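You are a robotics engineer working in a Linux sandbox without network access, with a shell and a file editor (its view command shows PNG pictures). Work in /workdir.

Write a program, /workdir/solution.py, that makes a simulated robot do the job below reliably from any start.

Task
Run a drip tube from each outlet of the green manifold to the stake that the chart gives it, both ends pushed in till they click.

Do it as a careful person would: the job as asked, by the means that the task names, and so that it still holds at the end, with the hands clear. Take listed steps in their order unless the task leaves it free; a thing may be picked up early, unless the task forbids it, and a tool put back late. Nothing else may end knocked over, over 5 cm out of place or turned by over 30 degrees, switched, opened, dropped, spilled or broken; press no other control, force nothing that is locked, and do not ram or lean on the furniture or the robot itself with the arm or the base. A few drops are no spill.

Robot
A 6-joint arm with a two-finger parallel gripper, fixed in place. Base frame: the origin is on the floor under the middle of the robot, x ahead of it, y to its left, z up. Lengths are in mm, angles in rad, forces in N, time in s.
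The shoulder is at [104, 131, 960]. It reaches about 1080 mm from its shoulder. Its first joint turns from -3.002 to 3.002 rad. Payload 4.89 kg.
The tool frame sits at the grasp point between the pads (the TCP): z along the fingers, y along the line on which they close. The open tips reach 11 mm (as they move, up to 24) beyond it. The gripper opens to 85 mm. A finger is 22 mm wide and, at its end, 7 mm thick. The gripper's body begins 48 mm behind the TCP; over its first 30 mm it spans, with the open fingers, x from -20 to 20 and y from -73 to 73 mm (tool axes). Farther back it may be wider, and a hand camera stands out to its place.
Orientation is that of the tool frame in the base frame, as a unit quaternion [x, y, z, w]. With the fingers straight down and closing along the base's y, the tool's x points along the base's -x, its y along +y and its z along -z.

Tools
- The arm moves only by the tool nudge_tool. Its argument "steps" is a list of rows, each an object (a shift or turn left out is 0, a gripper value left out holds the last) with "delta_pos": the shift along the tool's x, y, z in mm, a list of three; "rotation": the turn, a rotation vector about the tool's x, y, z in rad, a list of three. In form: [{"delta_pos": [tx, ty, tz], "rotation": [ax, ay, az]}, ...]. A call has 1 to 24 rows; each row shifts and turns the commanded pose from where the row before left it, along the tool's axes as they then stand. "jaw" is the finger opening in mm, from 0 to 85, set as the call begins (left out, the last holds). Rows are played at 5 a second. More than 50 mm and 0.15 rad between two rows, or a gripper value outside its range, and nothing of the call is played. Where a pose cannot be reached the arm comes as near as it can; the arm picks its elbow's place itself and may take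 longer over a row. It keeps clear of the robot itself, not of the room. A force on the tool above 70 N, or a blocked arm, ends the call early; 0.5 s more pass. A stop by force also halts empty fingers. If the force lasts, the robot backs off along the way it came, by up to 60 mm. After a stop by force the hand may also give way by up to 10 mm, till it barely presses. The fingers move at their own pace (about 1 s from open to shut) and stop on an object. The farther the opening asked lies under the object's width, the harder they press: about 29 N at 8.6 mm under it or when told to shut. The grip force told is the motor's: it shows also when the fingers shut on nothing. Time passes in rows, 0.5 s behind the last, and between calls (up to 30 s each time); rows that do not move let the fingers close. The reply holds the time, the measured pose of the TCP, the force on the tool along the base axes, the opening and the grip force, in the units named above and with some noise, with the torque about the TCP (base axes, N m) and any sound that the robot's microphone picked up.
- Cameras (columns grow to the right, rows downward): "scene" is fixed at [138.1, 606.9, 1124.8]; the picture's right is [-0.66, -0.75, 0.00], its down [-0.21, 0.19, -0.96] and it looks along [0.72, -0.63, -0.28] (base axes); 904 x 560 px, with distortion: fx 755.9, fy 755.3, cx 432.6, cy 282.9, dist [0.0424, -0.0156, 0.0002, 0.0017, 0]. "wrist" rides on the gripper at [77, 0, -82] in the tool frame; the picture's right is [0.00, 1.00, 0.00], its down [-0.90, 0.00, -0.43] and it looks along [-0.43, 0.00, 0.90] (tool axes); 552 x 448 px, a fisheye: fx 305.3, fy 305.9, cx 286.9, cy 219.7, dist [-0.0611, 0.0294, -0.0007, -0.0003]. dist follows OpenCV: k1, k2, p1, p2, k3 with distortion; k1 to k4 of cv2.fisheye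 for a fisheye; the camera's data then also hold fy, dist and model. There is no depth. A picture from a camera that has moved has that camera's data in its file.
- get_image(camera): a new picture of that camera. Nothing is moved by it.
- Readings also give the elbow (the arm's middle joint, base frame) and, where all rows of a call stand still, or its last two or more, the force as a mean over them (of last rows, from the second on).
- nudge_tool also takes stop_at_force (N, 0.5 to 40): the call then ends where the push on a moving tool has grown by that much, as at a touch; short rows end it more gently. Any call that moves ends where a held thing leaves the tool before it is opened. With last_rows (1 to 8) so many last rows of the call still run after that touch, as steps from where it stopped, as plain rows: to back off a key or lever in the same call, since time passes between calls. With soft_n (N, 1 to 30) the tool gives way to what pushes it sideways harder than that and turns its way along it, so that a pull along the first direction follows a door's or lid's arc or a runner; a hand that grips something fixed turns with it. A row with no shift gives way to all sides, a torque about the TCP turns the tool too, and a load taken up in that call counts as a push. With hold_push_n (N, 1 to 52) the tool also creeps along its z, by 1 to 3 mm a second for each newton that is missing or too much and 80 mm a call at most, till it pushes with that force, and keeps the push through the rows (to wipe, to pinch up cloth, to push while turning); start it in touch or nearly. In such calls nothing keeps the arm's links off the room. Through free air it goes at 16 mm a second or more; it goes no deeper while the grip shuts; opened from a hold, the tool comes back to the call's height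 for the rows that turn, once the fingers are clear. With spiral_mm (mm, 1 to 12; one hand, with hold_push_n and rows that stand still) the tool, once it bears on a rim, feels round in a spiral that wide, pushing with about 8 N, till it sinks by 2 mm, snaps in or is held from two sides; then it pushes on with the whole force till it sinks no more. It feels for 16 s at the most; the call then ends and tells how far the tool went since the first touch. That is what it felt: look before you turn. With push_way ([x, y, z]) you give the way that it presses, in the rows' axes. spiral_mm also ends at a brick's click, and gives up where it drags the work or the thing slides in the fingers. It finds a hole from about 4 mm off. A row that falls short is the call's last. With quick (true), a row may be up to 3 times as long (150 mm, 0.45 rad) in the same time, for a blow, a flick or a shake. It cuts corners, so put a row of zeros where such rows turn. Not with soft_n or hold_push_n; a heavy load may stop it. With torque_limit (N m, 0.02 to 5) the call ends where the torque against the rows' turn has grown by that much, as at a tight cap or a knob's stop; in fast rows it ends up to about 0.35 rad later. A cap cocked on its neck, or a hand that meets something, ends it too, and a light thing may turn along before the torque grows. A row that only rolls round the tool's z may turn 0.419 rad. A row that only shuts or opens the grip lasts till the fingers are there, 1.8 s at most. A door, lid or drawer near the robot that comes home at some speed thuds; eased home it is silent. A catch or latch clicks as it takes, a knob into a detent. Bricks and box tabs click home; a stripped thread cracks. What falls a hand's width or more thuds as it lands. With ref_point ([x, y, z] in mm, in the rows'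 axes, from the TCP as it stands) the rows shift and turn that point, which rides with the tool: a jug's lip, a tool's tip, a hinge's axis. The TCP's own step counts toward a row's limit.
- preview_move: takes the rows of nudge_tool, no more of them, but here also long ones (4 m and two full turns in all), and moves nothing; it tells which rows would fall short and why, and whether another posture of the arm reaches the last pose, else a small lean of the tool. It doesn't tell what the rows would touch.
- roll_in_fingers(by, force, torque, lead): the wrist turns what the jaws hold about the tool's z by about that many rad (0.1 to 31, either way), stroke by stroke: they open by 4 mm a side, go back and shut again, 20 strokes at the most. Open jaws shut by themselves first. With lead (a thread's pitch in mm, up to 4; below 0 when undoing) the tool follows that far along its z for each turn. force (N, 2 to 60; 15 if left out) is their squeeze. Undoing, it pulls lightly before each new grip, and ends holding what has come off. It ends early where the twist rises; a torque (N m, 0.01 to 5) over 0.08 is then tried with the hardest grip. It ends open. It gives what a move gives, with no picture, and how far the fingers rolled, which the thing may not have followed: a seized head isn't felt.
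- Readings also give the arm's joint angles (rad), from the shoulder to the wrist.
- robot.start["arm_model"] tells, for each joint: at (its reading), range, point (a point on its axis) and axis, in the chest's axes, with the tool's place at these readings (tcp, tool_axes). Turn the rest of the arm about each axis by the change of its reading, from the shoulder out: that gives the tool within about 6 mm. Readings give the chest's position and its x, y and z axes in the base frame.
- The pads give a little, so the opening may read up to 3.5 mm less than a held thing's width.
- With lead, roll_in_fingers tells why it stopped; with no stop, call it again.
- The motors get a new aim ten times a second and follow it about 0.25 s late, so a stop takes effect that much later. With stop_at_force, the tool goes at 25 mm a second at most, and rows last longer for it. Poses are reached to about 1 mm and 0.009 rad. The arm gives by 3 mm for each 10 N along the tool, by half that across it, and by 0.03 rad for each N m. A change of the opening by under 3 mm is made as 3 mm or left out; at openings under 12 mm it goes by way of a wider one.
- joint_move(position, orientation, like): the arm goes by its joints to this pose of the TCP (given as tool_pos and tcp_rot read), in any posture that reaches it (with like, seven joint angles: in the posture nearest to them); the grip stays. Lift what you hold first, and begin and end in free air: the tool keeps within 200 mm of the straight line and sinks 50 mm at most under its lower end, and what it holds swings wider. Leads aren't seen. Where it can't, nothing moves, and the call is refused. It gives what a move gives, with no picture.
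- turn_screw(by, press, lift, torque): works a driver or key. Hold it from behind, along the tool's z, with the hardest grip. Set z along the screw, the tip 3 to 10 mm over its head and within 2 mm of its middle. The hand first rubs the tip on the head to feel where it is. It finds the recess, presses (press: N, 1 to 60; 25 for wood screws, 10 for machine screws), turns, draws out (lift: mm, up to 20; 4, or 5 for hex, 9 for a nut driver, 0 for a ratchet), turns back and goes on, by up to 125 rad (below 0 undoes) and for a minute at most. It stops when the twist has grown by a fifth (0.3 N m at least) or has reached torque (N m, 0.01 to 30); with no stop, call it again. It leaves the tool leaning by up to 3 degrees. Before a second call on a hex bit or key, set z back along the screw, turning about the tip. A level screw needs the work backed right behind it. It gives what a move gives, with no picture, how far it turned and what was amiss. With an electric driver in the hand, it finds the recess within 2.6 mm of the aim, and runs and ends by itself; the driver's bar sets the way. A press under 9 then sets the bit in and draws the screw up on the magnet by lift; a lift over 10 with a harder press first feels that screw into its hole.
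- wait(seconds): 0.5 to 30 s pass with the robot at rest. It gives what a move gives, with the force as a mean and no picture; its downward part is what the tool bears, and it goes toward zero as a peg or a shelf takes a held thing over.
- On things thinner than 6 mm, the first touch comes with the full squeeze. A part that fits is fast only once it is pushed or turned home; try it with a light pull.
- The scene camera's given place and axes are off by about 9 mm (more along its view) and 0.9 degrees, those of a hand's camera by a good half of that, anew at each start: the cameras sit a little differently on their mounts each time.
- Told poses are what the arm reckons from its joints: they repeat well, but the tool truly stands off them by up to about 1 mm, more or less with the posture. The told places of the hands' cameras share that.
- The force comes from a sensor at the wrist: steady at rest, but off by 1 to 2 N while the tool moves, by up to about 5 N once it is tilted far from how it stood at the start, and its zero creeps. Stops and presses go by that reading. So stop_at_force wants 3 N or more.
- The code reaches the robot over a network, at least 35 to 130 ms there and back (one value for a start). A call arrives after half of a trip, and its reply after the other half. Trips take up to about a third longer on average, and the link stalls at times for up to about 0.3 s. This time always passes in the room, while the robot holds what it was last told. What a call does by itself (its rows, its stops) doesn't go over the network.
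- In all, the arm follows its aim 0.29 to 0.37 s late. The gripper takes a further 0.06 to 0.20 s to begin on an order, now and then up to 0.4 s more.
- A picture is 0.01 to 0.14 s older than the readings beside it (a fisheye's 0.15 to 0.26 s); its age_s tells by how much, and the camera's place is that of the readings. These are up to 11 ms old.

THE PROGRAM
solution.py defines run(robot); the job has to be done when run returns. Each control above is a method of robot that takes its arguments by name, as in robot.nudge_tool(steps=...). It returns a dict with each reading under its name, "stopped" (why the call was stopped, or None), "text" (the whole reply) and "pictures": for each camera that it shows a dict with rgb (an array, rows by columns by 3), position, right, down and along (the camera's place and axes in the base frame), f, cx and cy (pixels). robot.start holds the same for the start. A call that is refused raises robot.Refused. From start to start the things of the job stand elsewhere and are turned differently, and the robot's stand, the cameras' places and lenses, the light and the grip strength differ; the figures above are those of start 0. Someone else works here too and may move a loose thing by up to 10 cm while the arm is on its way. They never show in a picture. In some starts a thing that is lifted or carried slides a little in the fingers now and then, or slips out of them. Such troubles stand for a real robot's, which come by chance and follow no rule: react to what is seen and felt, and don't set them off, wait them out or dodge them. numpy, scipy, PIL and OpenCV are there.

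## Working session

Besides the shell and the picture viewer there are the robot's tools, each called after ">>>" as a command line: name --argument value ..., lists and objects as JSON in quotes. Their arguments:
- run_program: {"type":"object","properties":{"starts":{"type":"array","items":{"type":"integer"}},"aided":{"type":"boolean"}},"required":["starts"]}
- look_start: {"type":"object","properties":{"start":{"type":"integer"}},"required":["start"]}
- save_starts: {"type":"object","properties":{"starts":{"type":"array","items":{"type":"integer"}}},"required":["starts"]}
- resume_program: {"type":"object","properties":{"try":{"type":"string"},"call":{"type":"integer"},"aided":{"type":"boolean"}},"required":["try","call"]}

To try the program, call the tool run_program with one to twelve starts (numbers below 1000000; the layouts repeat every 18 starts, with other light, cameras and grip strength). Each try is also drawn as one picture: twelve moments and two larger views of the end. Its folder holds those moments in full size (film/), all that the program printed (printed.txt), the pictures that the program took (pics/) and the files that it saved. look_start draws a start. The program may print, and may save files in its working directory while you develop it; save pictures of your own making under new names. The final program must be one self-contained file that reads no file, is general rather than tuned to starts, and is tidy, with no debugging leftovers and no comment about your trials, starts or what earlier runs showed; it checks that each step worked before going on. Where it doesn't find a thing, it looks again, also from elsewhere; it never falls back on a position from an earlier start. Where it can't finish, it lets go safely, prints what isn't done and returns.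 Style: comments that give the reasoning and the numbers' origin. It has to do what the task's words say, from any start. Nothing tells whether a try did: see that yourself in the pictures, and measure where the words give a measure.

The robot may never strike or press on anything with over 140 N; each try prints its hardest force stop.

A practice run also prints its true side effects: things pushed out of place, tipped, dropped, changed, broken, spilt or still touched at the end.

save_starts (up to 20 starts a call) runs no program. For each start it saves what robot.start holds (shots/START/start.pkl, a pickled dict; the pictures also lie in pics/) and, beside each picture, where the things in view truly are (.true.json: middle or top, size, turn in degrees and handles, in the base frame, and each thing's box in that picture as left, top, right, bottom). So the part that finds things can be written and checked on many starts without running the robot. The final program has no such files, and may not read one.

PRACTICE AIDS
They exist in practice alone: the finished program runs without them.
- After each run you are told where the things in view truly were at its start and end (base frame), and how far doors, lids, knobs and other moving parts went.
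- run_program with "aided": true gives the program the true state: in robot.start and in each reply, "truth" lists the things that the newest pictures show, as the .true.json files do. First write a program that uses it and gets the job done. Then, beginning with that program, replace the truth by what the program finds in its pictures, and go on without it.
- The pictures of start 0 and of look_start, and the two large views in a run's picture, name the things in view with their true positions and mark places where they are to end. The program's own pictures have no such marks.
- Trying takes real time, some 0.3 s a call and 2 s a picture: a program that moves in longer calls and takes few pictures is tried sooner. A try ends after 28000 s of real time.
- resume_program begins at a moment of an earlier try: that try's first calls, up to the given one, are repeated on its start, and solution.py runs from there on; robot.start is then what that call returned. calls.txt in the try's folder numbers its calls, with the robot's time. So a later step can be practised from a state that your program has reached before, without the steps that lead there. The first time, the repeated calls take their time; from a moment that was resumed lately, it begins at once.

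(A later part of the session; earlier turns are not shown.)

View /tmp/o.png

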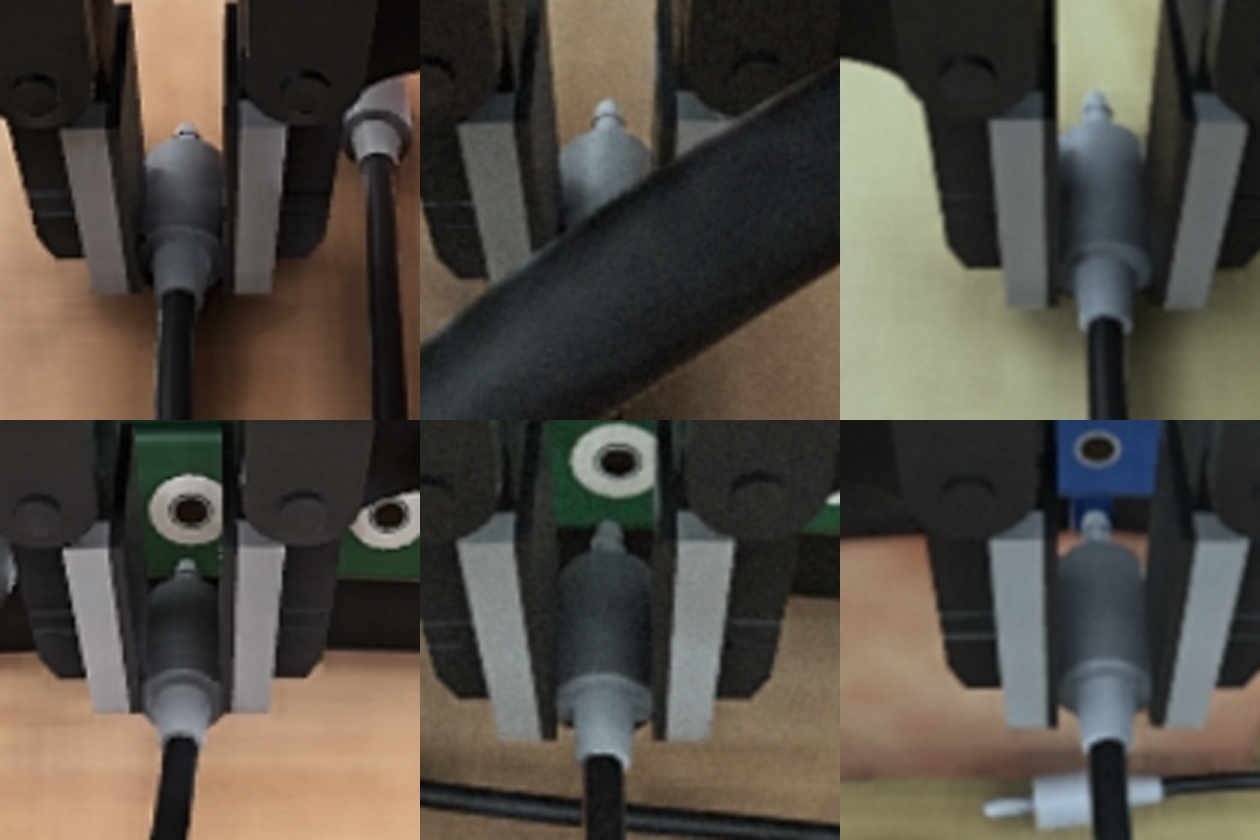

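```bash
cd /workdir/dev && wc -l src/* && cat src/10_head.py src/20_arm.py
```

```text
   81 src/10_head.py
  138 src/20_arm.py
  236 src/30_view.py
  145 src/40_connector.py
  181 src/50_bench.py
  176 src/60_eyes.py
  540 src/70_job.py
 1497 total
"""Run a drip tube from each outlet of the manifold to the stake that the chart gives it.

Lengths are in mm, angles in rad and forces in N. Positions are in the base frame.
"""
import copy
import itertools

import cv2
import numpy as np
from scipy import ndimage
from scipy.optimize import least_squares, linear_sum_assignment
from scipy.spatial.transform import Rotation

DEG = np.pi / 180
UP = np.array([0.0, 0.0, 1.0])

# Nominal sizes of the parts, measured in pictures. They differ by some percent, so they
# only guide searches and set clearances; whatever has to fit is measured on the spot.
LINES = 6
OUTLET_PITCH, OUTLET_HEIGHT = 36.0, 40.0
STAKE_HALF = 13.0
TUBE_LENGTH = 428.0
# A connector along its axis, from the middle of its body: collar, body and barb.
COLLAR_END, BODY_HALF, BARB_TIP = -19.0, 11.0, 23.0
COLLAR_RADIUS, BODY_RADIUS, BARB_RADIUS, TUBE_RADIUS = 3.7, 6.5, 2.3, 2.5
BARB = BARB_TIP - BODY_HALF
# This deep in a hole, the barb is past the first of its two ridges and stays by itself.
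FIRST_RIDGE = 5.8
# From the rear face of a connector that is in so far to the back of the stake's head.
SPAN = BODY_HALF + BARB_TIP - FIRST_RIDGE + 2 * STAKE_HALF

# The hand, measured in pictures: where the nearly shut fingers end along the tool's z, half
# their width, and the opening with which a connector is taken. Opened to SPAN they are shorter.
FINGER_END, FINGER_HALF, JAW_OPEN, SPAN_FINGER_END = 23.4, 11.0, 22.0, 19.3
# Its outline at that opening: height over the fingertips, front x, rear x, half span along y.
HAND = np.array([(0, -11, 11, 19), (7, -11, 11, 24), (36, -11, 11, 25), (46, -14, 14, 43), (85, -19, 19, 64),
                 (101, -19, 19, 64), (103, -56, 100, 64), (150, -56, 100, 50)], float)
# The hand camera's place in the tool frame and its lean toward the fingers, from the robot's data.
CAMERA, CAMERA_LEAN = np.array([77.0, 0.0, -82.0]), np.arcsin(0.43)
# The arm gives this many mm for each N of a level push.
GIVE = 0.3
# With the TCP this high over the bench, the fingertips clear the stakes (115) and their plants.
TRAVEL_HEIGHT = 165.0


class Trouble(Exception):
    """A step did not work out."""


def ahead(heading):
    """Level unit vector along a heading."""
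    return np.array([np.cos(heading), np.sin(heading), 0.0])


def left(heading):
    """Level unit vector to the left of a heading."""
    return ahead(heading + np.pi / 2)


def frame(heading):
    """Rows: ahead, left and up."""
    return np.array([ahead(heading), left(heading), UP])


def grid(*ranges):
    """All combinations of the values, as an array of points."""
    return np.stack(np.meshgrid(*ranges, indexing="ij"), -1).squeeze().astype(float)


def heading_of(vector):
    return np.arctan2(vector[1], vector[0])


def wrap(angle):
    return (angle + np.pi) % (2 * np.pi) - np.pi


def norm(vectors):
    return np.linalg.norm(vectors, axis=-1)


# ---------------------------------------------------------------------------- the arm

class Pose:
    """A pose of the tool. The hand faces along `heading`, its camera behind it; `tilt` swings
    the fingertips forward from straight down, and `roll` swings them to the left."""

    def __init__(self, position, heading, tilt=0.0, roll=0.0):
        self.position = np.array(position, float)
        self.heading, self.tilt, self.roll = heading, tilt, roll
        turn = Rotation.from_euler("ZXY", [heading, roll, -tilt])
        self.axes = turn.as_matrix() * [-1, 1, -1]

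    @classmethod
    def of_axes(cls, position, axes):
        heading, roll, back = Rotation.from_matrix(axes * [-1, 1, -1]).as_euler("ZXY")
        return cls(position, heading, -back, roll)

    @classmethod
    def read(cls, reading):
        return cls.of_axes(reading["tool_pos"], Rotation.from_quat(reading["tcp_rot"]).as_matrix())

    def turned(self, pivot, rotation_vector):
        turn = Rotation.from_rotvec(rotation_vector).as_matrix()
        return Pose.of_axes(pivot + turn @ (self.position - pivot), turn @ self.axes)

    def at(self, position):
        return Pose(position, self.heading, self.tilt, self.roll)

    def shifted(self, shift):
        return self.at(self.position + shift)

    def at_height(self, z):
        return self.at([*self.position[:2], z])

    def carrying(self, tool_point):
        """The pose that brings this point of the tool, not the TCP, to the position."""
        return self.shifted(-self.axes @ tool_point)

    def point(self, tool_points):
        return self.position + np.asarray(tool_points) @ self.axes.T


class Arm:
    """Turns poses into rows of nudge_tool. Rows count from the commanded pose, which no
    reading tells, so it is kept here as `aim`."""

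    STILL = {"delta_pos": [0, 0, 0]}

    def __init__(self, robot):
        self.robot = robot
        self.reading = robot.start
        self.aim = Pose.read(robot.start)
        self.heard = ""
        model = robot.start["arm_model"]
        point, axis = np.array(model["point"]), np.array(model["axis"])
        self.shoulder = point[0] + robot.start["chest position"]
        self.hand_length = (model["tcp"] - point[5]) @ axis[6]
        self.wrist_length = abs((point[6] - point[5]) @ axis[5])
        self.side_offset = (point[5] - point[0]) @ axis[1]
        self.length = norm(np.cross(point[[3, 4]] - point[[1, 3]], axis[1])).sum()
        self.turn_limit = model["range"][6][1]

    @property
    def pose(self):
        return Pose.read(self.reading)

    @property
    def opening(self):
        return self.reading["opening"]

    @property
    def force(self):
        return np.array(self.reading.get("mean force", self.reading["contact_force"]))

    def _plane(self, pose):
        """The wrist's middle as seen from the shoulder, and the heading of the arm's plane."""
        wrist = pose.position - self.hand_length * pose.axes[:, 2] - self.shoulder
        return wrist, heading_of(wrist) - np.arcsin(min(1, self.side_offset / norm(wrist[:2])))

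    def spare_reach(self, pose):
        """By how much upper arm and forearm are short of being stretched straight."""
        wrist, plane = self._plane(pose)
        link = np.cross(pose.axes[:, 2], left(plane))
        return self.length - norm(wrist - self.wrist_length * link / norm(link))

    def heading_toward(self, pose, side):
        """The pose's heading as near as the last joint allows. Pointing back at the robot, the hand
        keeps to the given side, since the way round by the other would coil a plugged tube."""
        plane = self._plane(pose)[1]
        turn = wrap(pose.heading - plane - side * 45 * DEG) + side * 45 * DEG
        return plane + np.clip(turn, 0.2 - self.turn_limit, self.turn_limit - 0.2)

    def _angles(self, pose):
        """Heading, tilt and roll, the heading counted so that the last joint stays in range."""
        plane = self._plane(pose)[1]
        limit = self.turn_limit - 0.05
        return np.array([plane + np.clip(wrap(pose.heading - plane), -limit, limit), pose.tilt, pose.roll])

    def move(self, *way, step=48.0, turn_step=0.145, rest=0, **options):
        """Go straight from pose to pose and stand for `rest` rows. False if it was stopped."""
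        poses = [self.aim]
        for goal in way:
            start, a, b = poses[-1].position, self._angles(poses[-1]), self._angles(goal)
            turn = np.abs(b - a).sum()
            count = int(max(1, np.ceil(norm(goal.position - start) / step), np.ceil(turn / turn_step)))
            for t in np.arange(1, count + 1) / count:
                poses.append(Pose(start + t * (goal.position - start), *(a + t * (b - a))))
        rows = [{"delta_pos": ((q.position - p.position) @ p.axes).tolist(),
                 "rotation": Rotation.from_matrix(p.axes.T @ q.axes).as_rotvec().round(7).tolist()}
                for p, q in zip(poses, poses[1:])] + [self.STILL] * rest
        for first in range(0, len(rows), 24):
            self.reading = self.robot.nudge_tool(steps=rows[first:first + 24], **options)
            self.heard += self.reading.get("heard", "")
            self.aim = poses[min(first + 24, len(poses) - 1)]
            stopped = self.reading["stopped"]
            if stopped:
                turned = not np.allclose(poses[0].axes, self.aim.axes, atol=1e-4)
                self.aim = self.pose if turned or "measured one" in stopped else self.aim.at(self.pose.position)
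                return False
        # Each pose is reached with a scatter under 1 mm, which is averaged; more is a real offset.
        error = self.pose.position - self.aim.position
        if "hold_push_n" in options:
            self.aim = self.aim.shifted(error)
        elif way and norm(self.force) < 4:
            self.aim = self.aim.shifted(error * (1.0 if norm(error) > 2.5 else 0.25))
        return True

    def glide(self, goal, rows, arch=0.0):
        """Go over an arch with a smooth start and stop, so that a hanging tube does not swing."""
        start, a, b = self.aim.position, self._angles(self.aim), self._angles(goal)
        return self.move(*(Pose(start + t * (goal.position - start) + 4 * t * (1 - t) * arch * UP, *(a + t * (b - a)))
                           for t in (1 - np.cos(np.linspace(0, np.pi, rows + 1)[1:])) / 2))

    def grip(self, jaw):
        """Set the opening and wait for the fingers, which take 5 rows from open to shut."""
        self.move(rest=2 + int(abs(self.opening - jaw) / 17), jaw=jaw)
```

```bash
cd /workdir/dev && sed -n 1,420p src/70_job.py
```

```text
# ---------------------------------------------------------------------------- the job

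def seat(tilt):
    """Where the middle of a held connector belongs, in the tool frame: the fingertips' rear
    corner 0.7 mm over the bench as it is picked up, their front corner 5 mm behind its face."""
    along, up = np.array([-np.cos(tilt), 0, np.sin(tilt)]), np.array([-np.sin(tilt), 0, -np.cos(tilt)])
    return (along * (along @ [-FINGER_HALF, 0, FINGER_END] + 5 - BODY_HALF)
            + up * (up @ [FINGER_HALF, 0, FINGER_END] + BODY_RADIUS - 0.7))


class Grasp:
    """A connector in the fingers: where it lay, the hand's tilt against it, and its points in the tool frame."""

    def __init__(self, connector, pose, view):
        self.origin = connector
        self.tilt = pose.tilt - connector.pitch
        self.axis = np.array([-np.cos(self.tilt), 0, np.sin(self.tilt)])
        self.middle = (connector.position - pose.position) @ pose.axes * [1, 0, 1]
        self.tip = self.middle + BARB_TIP * self.axis
        self.firm = self.tilt < 33 * DEG and norm(self.middle - seat(self.tilt)) < 3.5
        self.collar = self.find_collar(pose, view)

    def find_collar(self, pose, view):
        """Where along the axis the black tube gives way to the grey collar, in the hand's picture."""
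        along = COLLAR_END + np.arange(-10, 8, 0.25)
        strip = self.middle + grid(along, np.arange(-2.5, 3, 0.5)) @ [self.axis, [0, 1, 0]] - [0, 0, TUBE_RADIUS]
        darkest = view.sample(pose.point(strip)).max(2).min(1)
        return along[ndimage.gaussian_filter1d(darkest, 2, order=1).argmax()]

    def slid(self, pose, view):
        """How far the connector has slid back in the fingers since it was taken."""
        return self.collar - self.find_collar(pose, view)

    def at_port(self, port, *offset, roll=0.0):
        """The pose that holds the connector in line with a port, its tip at an offset from it."""
        return Pose(port.point(*offset), port.heading, self.tilt, roll).carrying(self.tip)


class Job:
    """Each round begins with a new look at the bench and plugs in one end. After a mishap
    the hand lays down what it holds, and the next round goes on from what it then sees."""

    def __init__(self, robot):
        self.arm = Arm(robot)
        self.eyes = Surveyor(robot, self.arm)
        self.bench = self.snapshot = None
        self.lines = []
        self.grasp = None       # what the hand holds,
        self.spot = None        # and where it lays that down if it has to
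        self.bystanders = []    # the other tubes' connectors, when the current tube was taken
        self.attempts = []      # where the hand has reached since an end last went in

    def unfinished(self):
        """The lines still to do. Those that lack only a squeeze come last, since a planter that
        the fingers have shifted slides more easily than before."""
        return sorted((line for line in self.lines if not all(port.clicked for port in line)),
                      key=lambda line: all(port.plugged for port in line))

    def work(self):
        lines = self.eyes.survey()
        bench = self.bench = self.eyes.bench
        # One side first, so that the other side's connectors stay uncovered, and the inner
        # stakes first, so that each further tube's free end lands outside the finished ones.
        self.lines = sorted(lines, key=lambda line: (-bench.side(line[1]), abs(bench.local(line[1].position)[1])))
        self.do_rounds()

    def do_rounds(self):
        setbacks = 0
        for _ in range(8 * LINES):
            self.take_stock()
            if not self.unfinished() or setbacks == 7:
                break
            if self.arm.reading["time"] > 2300: break  # DEV
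            outlet, stake = self.unfinished()[0]
            try:
                if outlet.plugged and stake.plugged:
                    self.squeeze(stake)
                elif outlet.plugged or stake.plugged:
                    self.finish_line(outlet, stake)
                else:
                    self.begin_line(outlet, stake)
                setbacks = 0
            except Trouble as trouble:
                print(f"Setback on the line from {outlet.name}: {trouble}.")
                setbacks += 1
            self.let_go()

    def take_stock(self):
        """Look over the bench, and check that the planters and the plugged ends are in place."""
        bench = self.bench
        self.snapshot = Snapshot(bench, self.eyes.sweep(-150))
        print("map", self.arm.heard, [(*bench.local(c.position).round().astype(int), round(wrap(c.heading - bench.heading) / DEG), round(c.match, 2)) for c in self.snapshot.loose])  # DEV
        for side in (1, -1):
            planter = bench.planter(side)
            if not all(stake.plugged for stake in planter) and not self.snapshot.shows(planter):
                print("PLANTER MOVED")  # DEV
                self.eyes.find_planter_again(side)
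        for port in bench.outlets + bench.stakes:
            if port.plugged and not self.snapshot.has_tube(Connector.seated(port), 8) and self.eyes.is_open(port):
                print(f"The tube has come out of {port.name}.")
                port.plugged = port.clicked = False

    def begin_line(self, outlet, stake):
        connector, far_end, rivals = self.choose_tube()
        side = self.bench.side(stake)
        self.spot = self.open_spot(connector, rivals)
        if rivals:
            return self.draw_out(self.inspect(connector), side)
        self.bystanders = [c for c in self.snapshot.loose if c not in (connector, far_end)]
        landing = self.landing_spot(outlet, side)
        self.take(connector, outlet, side)
        self.lift_clear(far_end.position if far_end else connector.point(-TUBE_LENGTH))
        self.lay(outlet, landing)
        self.spot = self.lying(-100, self.bench.local(outlet.position)[1] - side * 40, -side * 45 * DEG)
        self.plug(outlet)

    def finish_line(self, outlet, stake):
        plugged, free = (outlet, stake) if outlet.plugged else (stake, outlet)
        side = np.sign((free.position - plugged.position) @ left(self.bench.heading))
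        connector = self.far_end(plugged)
        self.spot = self.landing_spot(plugged, side)
        self.take(connector, free, side)
        if free is stake:
            self.sight_socket(stake, side)
        else:
            self.carry(self.grasp.at_port(outlet, -40, 0, 45), 20, 60)
        self.plug(free)

    # ---- choosing

    def lasts(self, connector):
        """How many more lines can be run before a loop covers a connector; below 0 if one does."""
        first = next((k for k, line in enumerate(self.lines) if self.bench.covers(line, connector.position)), LINES)
        return first - sum(outlet.plugged and stake.plugged for outlet, stake in self.lines)

    def attempts_at(self, connector):
        return sum(norm(connector.position - place) < 15 for place in self.attempts)

    def choose_tube(self):
        """A connector, its tube's far end, and how many other tubes can't wait either.

        A tube can wait until loops cover both of its ends. Of the tubes that can go first without
        another one waiting too long, the easiest is chosen."""
        if not self.snapshot.loose:
            self.look_over_edge()
        loose = self.snapshot.loose
        if not loose:
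            raise Trouble("no loose tube is in sight")
        partners = self.snapshot.pair(loose)
        loose = [c for c in loose if partners[c] or c.match > 0.85] or loose
        poses = {c: self.grasp_pose(c, 0) for c in loose}
        tubes = {c: frozenset({c, partners[c] or c}) for c in loose}
        waits = {tube: max([0] + [self.lasts(end) for end in tube if poses[end]]) for tube in tubes.values()}
        due = next((wait for turn, wait in enumerate(sorted(waits.values())) if wait <= turn), LINES)

        def cost(c):
            # In the unit of crowding. What was laid down last lies on top, where others would hook it.
            depth, _, height = self.bench.local(c.position)
            easy = self.is_easy(c, poses[c])
            effort = 2 * self.snapshot.crowding(c, poses[c]) + 7 * abs(poses[c].roll) / DEG if easy else 150 + self.best_hold(c)[0]
            return (effort + 200 * self.attempts_at(c) + 100 * (partners[c] is None) + 500 * max(0, 0.88 - c.match)
                    + 4 * abs(height - BODY_RADIUS) + 700 * (waits[tubes[c]] > due) + 25 * waits[tubes[c]] - 0.1 * depth
                    - 200 * (self.spot is not None and norm(c.position - self.spot.position) < 40))

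        best = min(loose, key=cost)
        print("A", self.bench.local(best.position).round(), partners[best] and self.bench.local(partners[best].position).round(), round(cost(best)), poses[best] and self.snapshot.crowding(best, poses[best]), "wait", waits[tubes[best]], sorted(waits.values()))  # DEV
        urgent = [tube for tube, wait in waits.items() if wait == 0]
        return best, partners[best], len(urgent) - 1 if tubes[best] in urgent and len(self.attempts) < 3 else 0

    def far_end(self, port):
        """The loose end of the tube in a port. Connectors that lay still while it was laid are unlikely."""
        for look_again in (False, True):
            if look_again:
                self.look_over_edge()
            seated, loose = Connector.seated(port), self.snapshot.loose
            doubts = [12 * any(norm(c.position - other.position) < 8 for other in self.bystanders) for c in loose]
            end = self.snapshot.pair([seated] + loose, [0] + doubts)[seated]
            print("B", end and (self.bench.local(end.position).round(), round(wrap(end.heading - self.bench.heading) / DEG)), np.sort(self.snapshot.trace(seated, loose) + doubts)[:3])  # DEV
            if end:
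                return end
        raise Trouble("the tube's loose end is not in sight")

    def look_over_edge(self):
        self.snapshot = Snapshot(self.bench, self.snapshot.views + self.eyes.sweep(self.bench.edge - 50))

    def lying(self, depth, aside, turn):
        return Connector(self.bench.place([depth, aside, BODY_RADIUS]), self.bench.heading + turn)

    def clutter(self, spot, spread):
        """How much is in the way within `spread` of a spot. A tube across it makes about 30."""
        area = grid(range(-30 - spread, 20 + spread, 3), range(-22 - spread // 2, 23 + spread // 2, 3), range(-4, 50, 4))
        return (self.snapshot.taken(spot.position + area @ frame(spot.heading)).any(-1).sum()
                + 8 * max(0, 85 + spread - self.bench.room(spot.position)))

    def landing_spot(self, port, side):
        """Where the far end of a tube in a port lies at ease, well inside the bench's edge."""
        aside = self.bench.local(port.position)[1] + side * 330
        spots = [self.lying(self.bench.edge + margin, aside, side * 90 * DEG) for margin in (120, 135, 105, 150, 90, 75)]
        return min(spots, key=lambda spot: self.clutter(spot, 30) // 8)

    def open_spot(self, connector, lasting):
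        """A clear place near a connector that stays uncovered for so many lines. The tube should
        be pulled there, as a push might send its other end over the bench's edge."""
        anchor = self.snapshot.course(connector)[-1].position
        way = np.sign((connector.position - anchor) @ left(self.bench.heading))

        def cost(spot):
            pushed = norm(connector.position - anchor) - norm(spot.position - anchor)
            return (self.clutter(spot, 6) + 0.1 * norm(spot.position - connector.position) + 0.4 * max(0, pushed)
                    + 100 * (self.lasts(spot) < lasting))

        return min((self.lying(depth, aside, way * 90 * DEG) for depth in range(-110, self.bench.edge + 70, -20)
                    for aside in range(-440, 441, 40)), key=cost)

    def tilt_for(self, position, heading, rolls=(0,)):
        """The least tilt that brings a connector in the fingers to a place."""
        for tilt in np.arange(4, 30) * DEG:
            if all(self.arm.spare_reach(Pose(position, heading, tilt, r).carrying(seat(tilt))) > 12 for r in rolls):
                break
        return tilt

    def grasp_pose(self, connector, tilt):
        """The most upright pose, from this tilt on, that takes a connector and touches nothing else."""
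        pitch = connector.pitch
        for roll, more in sorted(itertools.product(range(-20, 21, 5), range(0, 31, 10)), key=lambda a: 3 * abs(a[0]) + a[1]):
            lean = np.clip(max(tilt, 4 * DEG) + pitch, -50 * DEG, 40 * DEG) + more * DEG
            pose = Pose(connector.position, connector.heading, lean, roll * DEG).carrying(seat(lean - pitch))
            if self.arm.spare_reach(pose) > 8 and self.bench.hand_room(pose, JAW_OPEN - 4 * bool(roll)) > (2 if roll else 3):
                return pose
        return None

    def is_easy(self, connector, pose):
        """Whether a pose promises a grasp that is good for plugging."""
        return (pose is not None and abs(pose.roll) < 11 * DEG and self.attempts_at(connector) < 2
                and self.snapshot.crowding(connector, pose) < 36)

    def best_hold(self, connector):
        """Where a connector or its tube can be gripped somehow: a cost, the hold and the pose."""
        best = 300, None, None
        for hold in [connector] + self.snapshot.course(connector):
            # What is propped up gives way under the hand, so the fingers reach 12 mm past it.
            hold = copy.copy(hold)
            hold.position = hold.position - np.clip(hold.position[2] - self.bench.top - BODY_RADIUS, -4, 12) * UP
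            cost = 0.25 * hold.behind + 120 * self.attempts_at(hold)
            pose = cost < best[0] and self.grasp_pose(hold, 0)
            # Rolled farther, one finger would pass over a tube.
            if pose and not (hold.behind and abs(pose.roll) > 6 * DEG):
                cost += 2 * self.snapshot.crowding(hold, pose)
                best = min(best, (cost, hold, pose), key=lambda choice: choice[0])
        return best

    # ---- handling

    def inspect(self, connector):
        try:
            return self.eyes.inspect(connector)
        except Trouble:
            self.attempts.append(connector.position)
            raise

    def take(self, connector, port, side):
        """Pick a connector up by its body, the hand tilted enough to reach the port with it."""
        connector = self.inspect(connector)
        pose = self.grasp_pose(connector, self.tilt_for(port.point(-5), port.heading, (-12 * DEG, 12 * DEG)))
        if not self.is_easy(connector, pose):
            self.draw_out(connector, side)
            raise Trouble("the connector has to be moved into the open first")
        self.close_on(connector, pose, side)
        if not self.grasp.firm or self.arm.spare_reach(self.grasp.at_port(port, BARB + 5)) < 5:
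            raise Trouble("the connector sits badly in the fingers")

    def draw_out(self, connector, side):
        """Get any hold on a connector or its tube, so that letting go moves it to `spot`."""
        cost, hold, pose = self.best_hold(connector)
        if hold is None:
            return self.rake(connector)
        print("draw", round(cost), round(hold.behind), self.bench.local(hold.position).round())  # DEV
        self.close_on(hold, pose, side)

    def rake(self, connector):
        """Draw a tube away from a wall with the shut fingers, which lean in and get behind it as
        far as there is room. Their lower edge is 7.5 mm beside the tool's axis."""
        arm, bench, holds = self.arm, self.bench, [connector] + self.snapshot.course(connector)
        for behind, hold, roll in itertools.product((10, 7, 4, 1), sorted(holds, key=self.attempts_at), (25, 32, 40)):
            side = np.sign(left(hold.heading) @ ahead(bench.heading))
            inward = side * left(hold.heading)
            pose = Pose(hold.position + behind * inward, hold.heading, 0, side * roll * DEG).at_height(bench.top + 1)
            pose = pose.carrying([0, -side * 7.5, FINGER_END])
            if arm.spare_reach(pose) > 8 and min(bench.hand_room(pose.shifted(up * UP), 0) for up in (0, 15)) > 2:
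                print("rake", behind, bench.local(hold.position).round(), roll)  # DEV
                self.attempts.append(hold.position)
                self.come_down(pose.shifted(15 * UP), 0)
                arm.move(pose, step=1, stop_at_force=4)
                self.eyes.look()  # DEV
                arm.move(arm.aim.shifted(0.5 * UP - 60 * inward), step=4, stop_at_force=7)
                print("raked", bench.local(arm.pose.point([0, -side * 7.5, FINGER_END])), arm.reading["stopped"])  # DEV
                self.eyes.look()  # DEV
                arm.move(arm.aim.carrying([0, 0, 25]), step=12)
                return
        raise Trouble("there is no room for the hand at the tube")

    def come_down(self, pose, jaw):
        """Bring the hand to a pose from above, the last of the way along its fingers."""
        arm = self.arm
        arm.move(pose.carrying([0, 0, 80]).at_height(self.bench.top + TRAVEL_HEIGHT), jaw=jaw)
        arm.move(pose.carrying([0, 0, 80]), pose.carrying([0, 0, 45]), step=20)
        if not arm.move(pose, step=5, stop_at_force=6):
            raise Trouble("the hand met something on its way down")

    def close_on(self, hold, pose, side):
        """Grip a connector or a stretch of tube, and lift it."""
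        arm, top, width = self.arm, self.bench.top, 2 * hold.radius
        self.attempts.append(hold.position)
        middle = (hold.position - pose.position) @ pose.axes
        pose = Pose(hold.position, arm.heading_toward(pose, side), pose.tilt, pose.roll).carrying(middle)
        # A leaning hand gets deeper the less it is open; a hanging connector may sway.
        jaw = width + 5 if pose.roll else 32 if hold.position[2] < top else JAW_OPEN
        self.come_down(pose.carrying([0, 0, 9 + 12 * abs(pose.roll)]), max(jaw, 13))
        # The bench's height is felt: the fingertips touch it and come up again by 1 mm.
        touched = not arm.move(pose.carrying([0, 0, -3]), step=1, stop_at_force=4)
        arm.move(arm.aim.carrying([0, 0, 1]) if touched else pose)
        arm.grip(0)
        grasp = Grasp(hold, arm.pose, self.eyes.look())
        print("take", touched, arm.opening, grasp.middle - seat(grasp.tilt), "tilt", round(grasp.tilt / DEG), "roll", round(pose.roll / DEG), "collar", grasp.collar)  # DEV
        if not -3 < arm.opening - width < 1.2:
            raise Trouble("the fingers did not get hold of one thing alone")
        self.grasp = grasp
        # Among loops, the hand leaves all the way as it came.
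        lifted = arm.aim.carrying([0, 0, 115 if self.lasts(hold) < 0 else 30])
        if not arm.move(lifted, lifted.at_height(max(lifted.position[2], top + 55)), stop_at_force=5):
            self.spot = None
            raise Trouble("the tube is caught")

    def check_hold(self):
        if self.arm.opening < 2 * BODY_RADIUS - 3:
            raise Trouble("the connector slipped out of the fingers")

    def carry(self, goal, rows, arch=0.0):
        arrived = self.arm.glide(goal, rows, arch)
        self.check_hold()
        if not arrived:
            raise Trouble("the hand was stopped on its way")

    def lift_clear(self, far_end):
        """Peel the tube out of the heap until it hangs over its far end. The barb points steeply
        up, as the tube is stiff. A planter slides from 14 N on, so the pull ends well before."""
        depth, aside, _ = self.bench.local(far_end)
        place = [np.clip(depth, self.bench.edge + 140, -130), np.clip(aside, -250, 250), TUBE_LENGTH + 72]
        free = self.arm.move(Pose(self.bench.place(place), self.bench.heading, 60 * DEG), step=10, stop_at_force=6)
        print("lift", free, self.arm.opening, self.arm.force, self.arm.reading["stopped"])  # DEV
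        self.eyes.robot.get_image(camera="scene")  # DEV
        self.check_hold()
        if not free:
            self.spot = None
            raise Trouble("the tube is caught")

    def lay(self, outlet, landing):
        """Set the far end down at the landing spot and lay the tube from there to the outlet.
        That end hangs 35 mm behind the hand, and is dragged inward by 50 mm on the way."""
        outward = ahead(landing.heading)
        over = landing.position + 35 * ahead(self.bench.heading) + 50 * outward
        print("landing", self.bench.local(landing.position))  # DEV
        self.carry(self.arm.aim.at(over).at_height(self.bench.top + TUBE_LENGTH + 62), 24)
        self.carry(self.grasp.at_port(outlet, -40, 0, 45).shifted(-45 * outward), 24, 20)

    def sight_socket(self, stake, side):
        """Measure a planter anew, as every push shifts it. The camera looks under the raised fingers."""
        planter = self.bench.planter(self.bench.side(stake))
        self.carry(Pose(stake.point(-25, -side * 35, 75), stake.heading, 33 * DEG).carrying(self.grasp.tip), 20, 30)
        view = self.eyes.look(self.arm.aim)
        pixels = {s: find_hole(view, s.position, s.heading, 18) for s in planter if not s.plugged}
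        if pixels[stake] is None:
            self.let_go()
            self.eyes.find_planter_again(self.bench.side(stake))
            raise Trouble("the planter has moved")
        move_planter(planter, {s: view.on_plane(pixel, s.position) for s, pixel in pixels.items() if pixel is not None})
        stake.position = view.on_plane(pixels[stake], stake.position)
        stake.crept = max(norm(s.position - s.home) for s in planter) // 2

    def plug(self, port):
        """Push the held connector in until it clicks; into a stake, at least until it holds."""
        arm, grasp = self.arm, self.grasp
        view = self.eyes.look(grasp.at_port(port, -17, 0, 30), grasp.at_port(port, -15), step=15)
        self.check_hold()
        pixel = find_hole(view, port.position, port.heading, 4)  # DEV
        print("before", port.name, grasp.slid(arm.pose, view), None if pixel is None else frame(port.heading) @ (view.on_plane(pixel, port.position) - port.position))  # DEV
        if abs(grasp.slid(arm.pose, view)) > 2:
            raise Trouble("the connector has slid in the fingers")
        idle, aim = arm.force, np.zeros(3)
        arm.heard = ""
        arm.move(grasp.at_port(port, -3), step=4)
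        for _ in range(3):
            depth = self.push(port, aim, idle)
            view = self.eyes.look(grasp.at_port(port, *aim))
            slid = grasp.slid(arm.pose, view)
            print("pushed", port.name, arm.heard, round(depth, 1), "slid", slid, aim, frame(port.heading) @ (idle - arm.force))  # DEV
            clicked, holds = "snap" in arm.heard, depth - max(0, slid - 1) > FIRST_RIDGE
            if clicked or (holds and port in self.bench.stakes):
                port.plugged, port.clicked = True, clicked
                self.grasp, self.spot, self.attempts = None, None, []
                return
            if not holds:
                break
            # The fingers creep forward on the connector until they meet the port's face.
            if slid > 1.5:
                aim[0] -= slid
                arm.grip(JAW_OPEN - 3)
                arm.move(grasp.at_port(port, *aim))
                arm.grip(0)
        arm.move(*(grasp.at_port(port, depth, *aim[1:], roll=roll * DEG) for depth, roll in ((6, 10), (2, -10), (-2, 0), (-30, 0))))
        raise Trouble("the connector did not go in")

    def push(self, port, aim, idle):
        """Advance `aim`, the tip's offset from the port, until the barb clicks or sticks, and then
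        take the push off. Returns the last depth at which the port pushed back.

        The barb's first ridge takes up to 16 N and its second up to 35 N, of which slow twisting
        saves more than half. The manifold is screwed down, but a planter slides from 14 N on."""
        arm, grasp, axes = self.arm, self.grasp, frame(port.heading)
```

```bash
cd /workdir/dev && sed -n 421,900p src/70_job.py
```

```text
        loose = port in self.bench.stakes
        easy, most, twist, deepest = (7, 10.5, 20, BARB + 1) if loose else (22, 36, 12, BARB + 8)
        rolls = [roll for roll in np.arange(-twist, twist + 1, 2) * DEG
                 if roll == 0 or (arm.spare_reach(grasp.at_port(port, 20, roll=roll)) > 3
                                  and self.bench.hand_room(grasp.at_port(port, 8, roll=roll)) > 3)]
        twists, force, tip, firm = 0, 0.0, 0.0, 0.0
        log = []  # DEV
        while "snap" not in arm.heard and twists < (24 if tip > 2 else 3) and tip < deepest:
            twisting = force > easy
            aim[0] += np.clip(GIVE * (most - force), -0.5, 0.7 if twisting else 1.0 if force > easy - 4 else 2.0)
            way = (rolls[0], 0, rolls[-1], 0) if twisting else (0,)
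            arm.move(*(grasp.at_port(port, *aim, roll=roll) for roll in way), turn_step=0.06, rest=3)
            self.check_hold()
            tip = (arm.pose.point(grasp.tip) - port.position) @ axes[0]
            force, *across = axes @ (idle - arm.force)
            log.append((round(aim[0], 1), int(twisting), *(axes @ (arm.pose.point(grasp.tip) - port.position)).round(1), *(axes @ (idle - arm.force)).round(1)))  # DEV
            # The hand yields to the hole, which lines the barb up.
            aim[1:] -= np.clip(0.15 * np.array(across), -0.5, 0.5) * (force > 2)
            firm = tip if force > 7 else firm
            # Twisting makes a planter creep, so it is cut short once the barb holds.
            twists += twisting * (6 + 3 * port.crept if loose and tip > FIRST_RIDGE + 1 else 1)
        print("  log", log, "#", round(rolls[0] / DEG), round(rolls[-1] / DEG))  # DEV
        if "snap" in arm.heard:
            # The click comes up to a millimetre before the shoulder meets the face.
            aim[0] = max(aim[0], tip + 2.5)
            arm.move(grasp.at_port(port, *aim), rest=3)
        aim[0] -= GIVE * (idle - arm.force) @ axes[0]
        return firm

    def astride(self, rear, heading):
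        """The pose with one finger at a half-seated connector's rear face, 3 mm beside its collar,
        and the other behind the stake's head. The hand leans as little as its reach allows.
        Leaning lifts the far finger, so the hand goes deeper, to keep 6 mm of that pad on the head."""
        for lean, side in itertools.product(np.arange(8, 27) * DEG, (1, -1)):
            deeper = max(4, 6 + SPAN * np.sin(lean) - STAKE_HALF * np.cos(lean))
            corner = [FINGER_HALF + COLLAR_RADIUS + 3, side * SPAN / 2, SPAN_FINGER_END - deeper]
            pose = Pose(rear, heading + side * np.pi / 2, 0, -side * lean).carrying(corner)
            if min(self.arm.spare_reach(pose.carrying([0, 0, back])) for back in (0, 60)) > 8:
                break
        return pose

    def squeeze(self, stake):
        """Press a stiff connector home between the fingers, so that the planter bears no push."""
        arm, heading = self.arm, stake.heading
        connector = Connector(stake.point(FIRST_RIDGE + 2 - BARB_TIP), heading)
        view = self.eyes.look_at_bench(self.astride(connector.point(-BODY_HALF), heading).carrying([0, 0, 60]), SPAN + 7)
        for _ in range(2):
            connector = fit_connector([view], connector, True, 3)
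        rear = connector.point(-BODY_HALF)
        print("squeeze", stake.name, frame(heading) @ (rear - stake.position), round((connector.heading - heading) / DEG, 1), round(connector.match, 2), "lean", round(arm.aim.roll / DEG))  # DEV
        if connector.match < 0.6 or norm(rear - stake.point(-2 * BODY_HALF)) > 20:
            raise Trouble("the connector was not found in its stake")
        beside = self.astride(rear, heading)
        if not arm.move(beside.carrying([0, 0, 25]), beside, step=4, rest=3, stop_at_force=4):
            raise Trouble("the hand met something on its way down")
        # The rear face stands out by only 2 mm, so the finger feels its way up to the collar.
        idle, across = arm.force, beside.axes[:, 0]
        for shift in np.arange(2.5, 7, 0.7):
            pose = beside.shifted(shift * across)
            arm.move(pose, rest=3)
            if (idle - arm.force) @ across > 2:
                break
        print("  felt", shift, frame(heading) @ (idle - arm.force))  # DEV
        self.eyes.look()  # DEV
        # Any grip is at its hardest 16 mm under the width. A weak one needs twisting as well,
        # about the line from the rear face to where the far pad bears on the head.
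        arm.heard = ""
        arm.grip(SPAN - 4)
        arm.move(rest=8, jaw=SPAN - 16)
        line = SPAN * ahead(heading) + STAKE_HALF * (UP - across / 2)
        for _ in range(8):
            print("  squeezed", arm.opening, arm.reading["grip_force"], arm.heard, frame(heading) @ (idle - arm.force))  # DEV
            self.eyes.look()  # DEV
            if "snap" in arm.heard or arm.opening < SPAN - 10:
                break
            way = [pose.turned(rear, angle * DEG * line / norm(line)) for angle in (9, 18, 9, 0, -9, -18, -9, 0)]
            arm.move(*(twisted for twisted in way if arm.spare_reach(twisted) > 3), turn_step=0.06, rest=3)
        arm.move(beside, step=1, rest=2, jaw=SPAN + 3)
        stake.clicked = "snap" in arm.heard
        if not stake.clicked:
            raise Trouble("the connector did not click")

    def let_go(self):
        """Lay down whatever is held, open the fingers and take the hand up."""
        arm, grasp = self.arm, self.grasp
        if grasp and arm.opening > 2:
            # If the tube won't come along, it goes back to where it was.
            wanted = self.spot and Connector(self.spot.point(-grasp.origin.behind), self.spot.heading)
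            for spot in filter(None, (wanted, grasp.origin)):
                tilt = np.clip(grasp.tilt, self.tilt_for(spot.position, spot.heading), 30 * DEG)
                pose = self.grasp_pose(spot, tilt) or Pose(spot.position, spot.heading, tilt)
                pose = pose.at(spot.position).carrying(grasp.middle)
                height = np.clip(arm.aim.position[2] - pose.position[2], 35, 115)
                print("put down", self.bench.local(spot.position))  # DEV
                if arm.move(pose.carrying([0, 0, height]), step=10, stop_at_force=5):
                    arm.move(pose.carrying([0, 0, 2]), step=4, stop_at_force=5)
                    break
        self.grasp = None
        if arm.opening < JAW_OPEN - 2:
            arm.grip(JAW_OPEN)
        if self.bench:
            below = self.bench.top + TRAVEL_HEIGHT - arm.aim.position[2]
            if below > 20:
                arm.move(arm.aim.carrying([0, 0, max(30, below - 60)]), step=15)
        self.eyes.rise()


def run(robot):
    job = Job(robot)
    robot_job.append(job)  # DEV
    try:
        job.work()
    except (Trouble, robot.Refused) as trouble:
        print(f"Stopped: {trouble}.")
        job.let_go()
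    missing = [port.name for line in job.lines for port in line if not port.clicked]
    if missing or not job.lines:
        print("Not done: no tube has clicked into " + (", ".join(missing) or "any port") + ".")
    else:
        print("All lines are run, and every end has clicked.")
```

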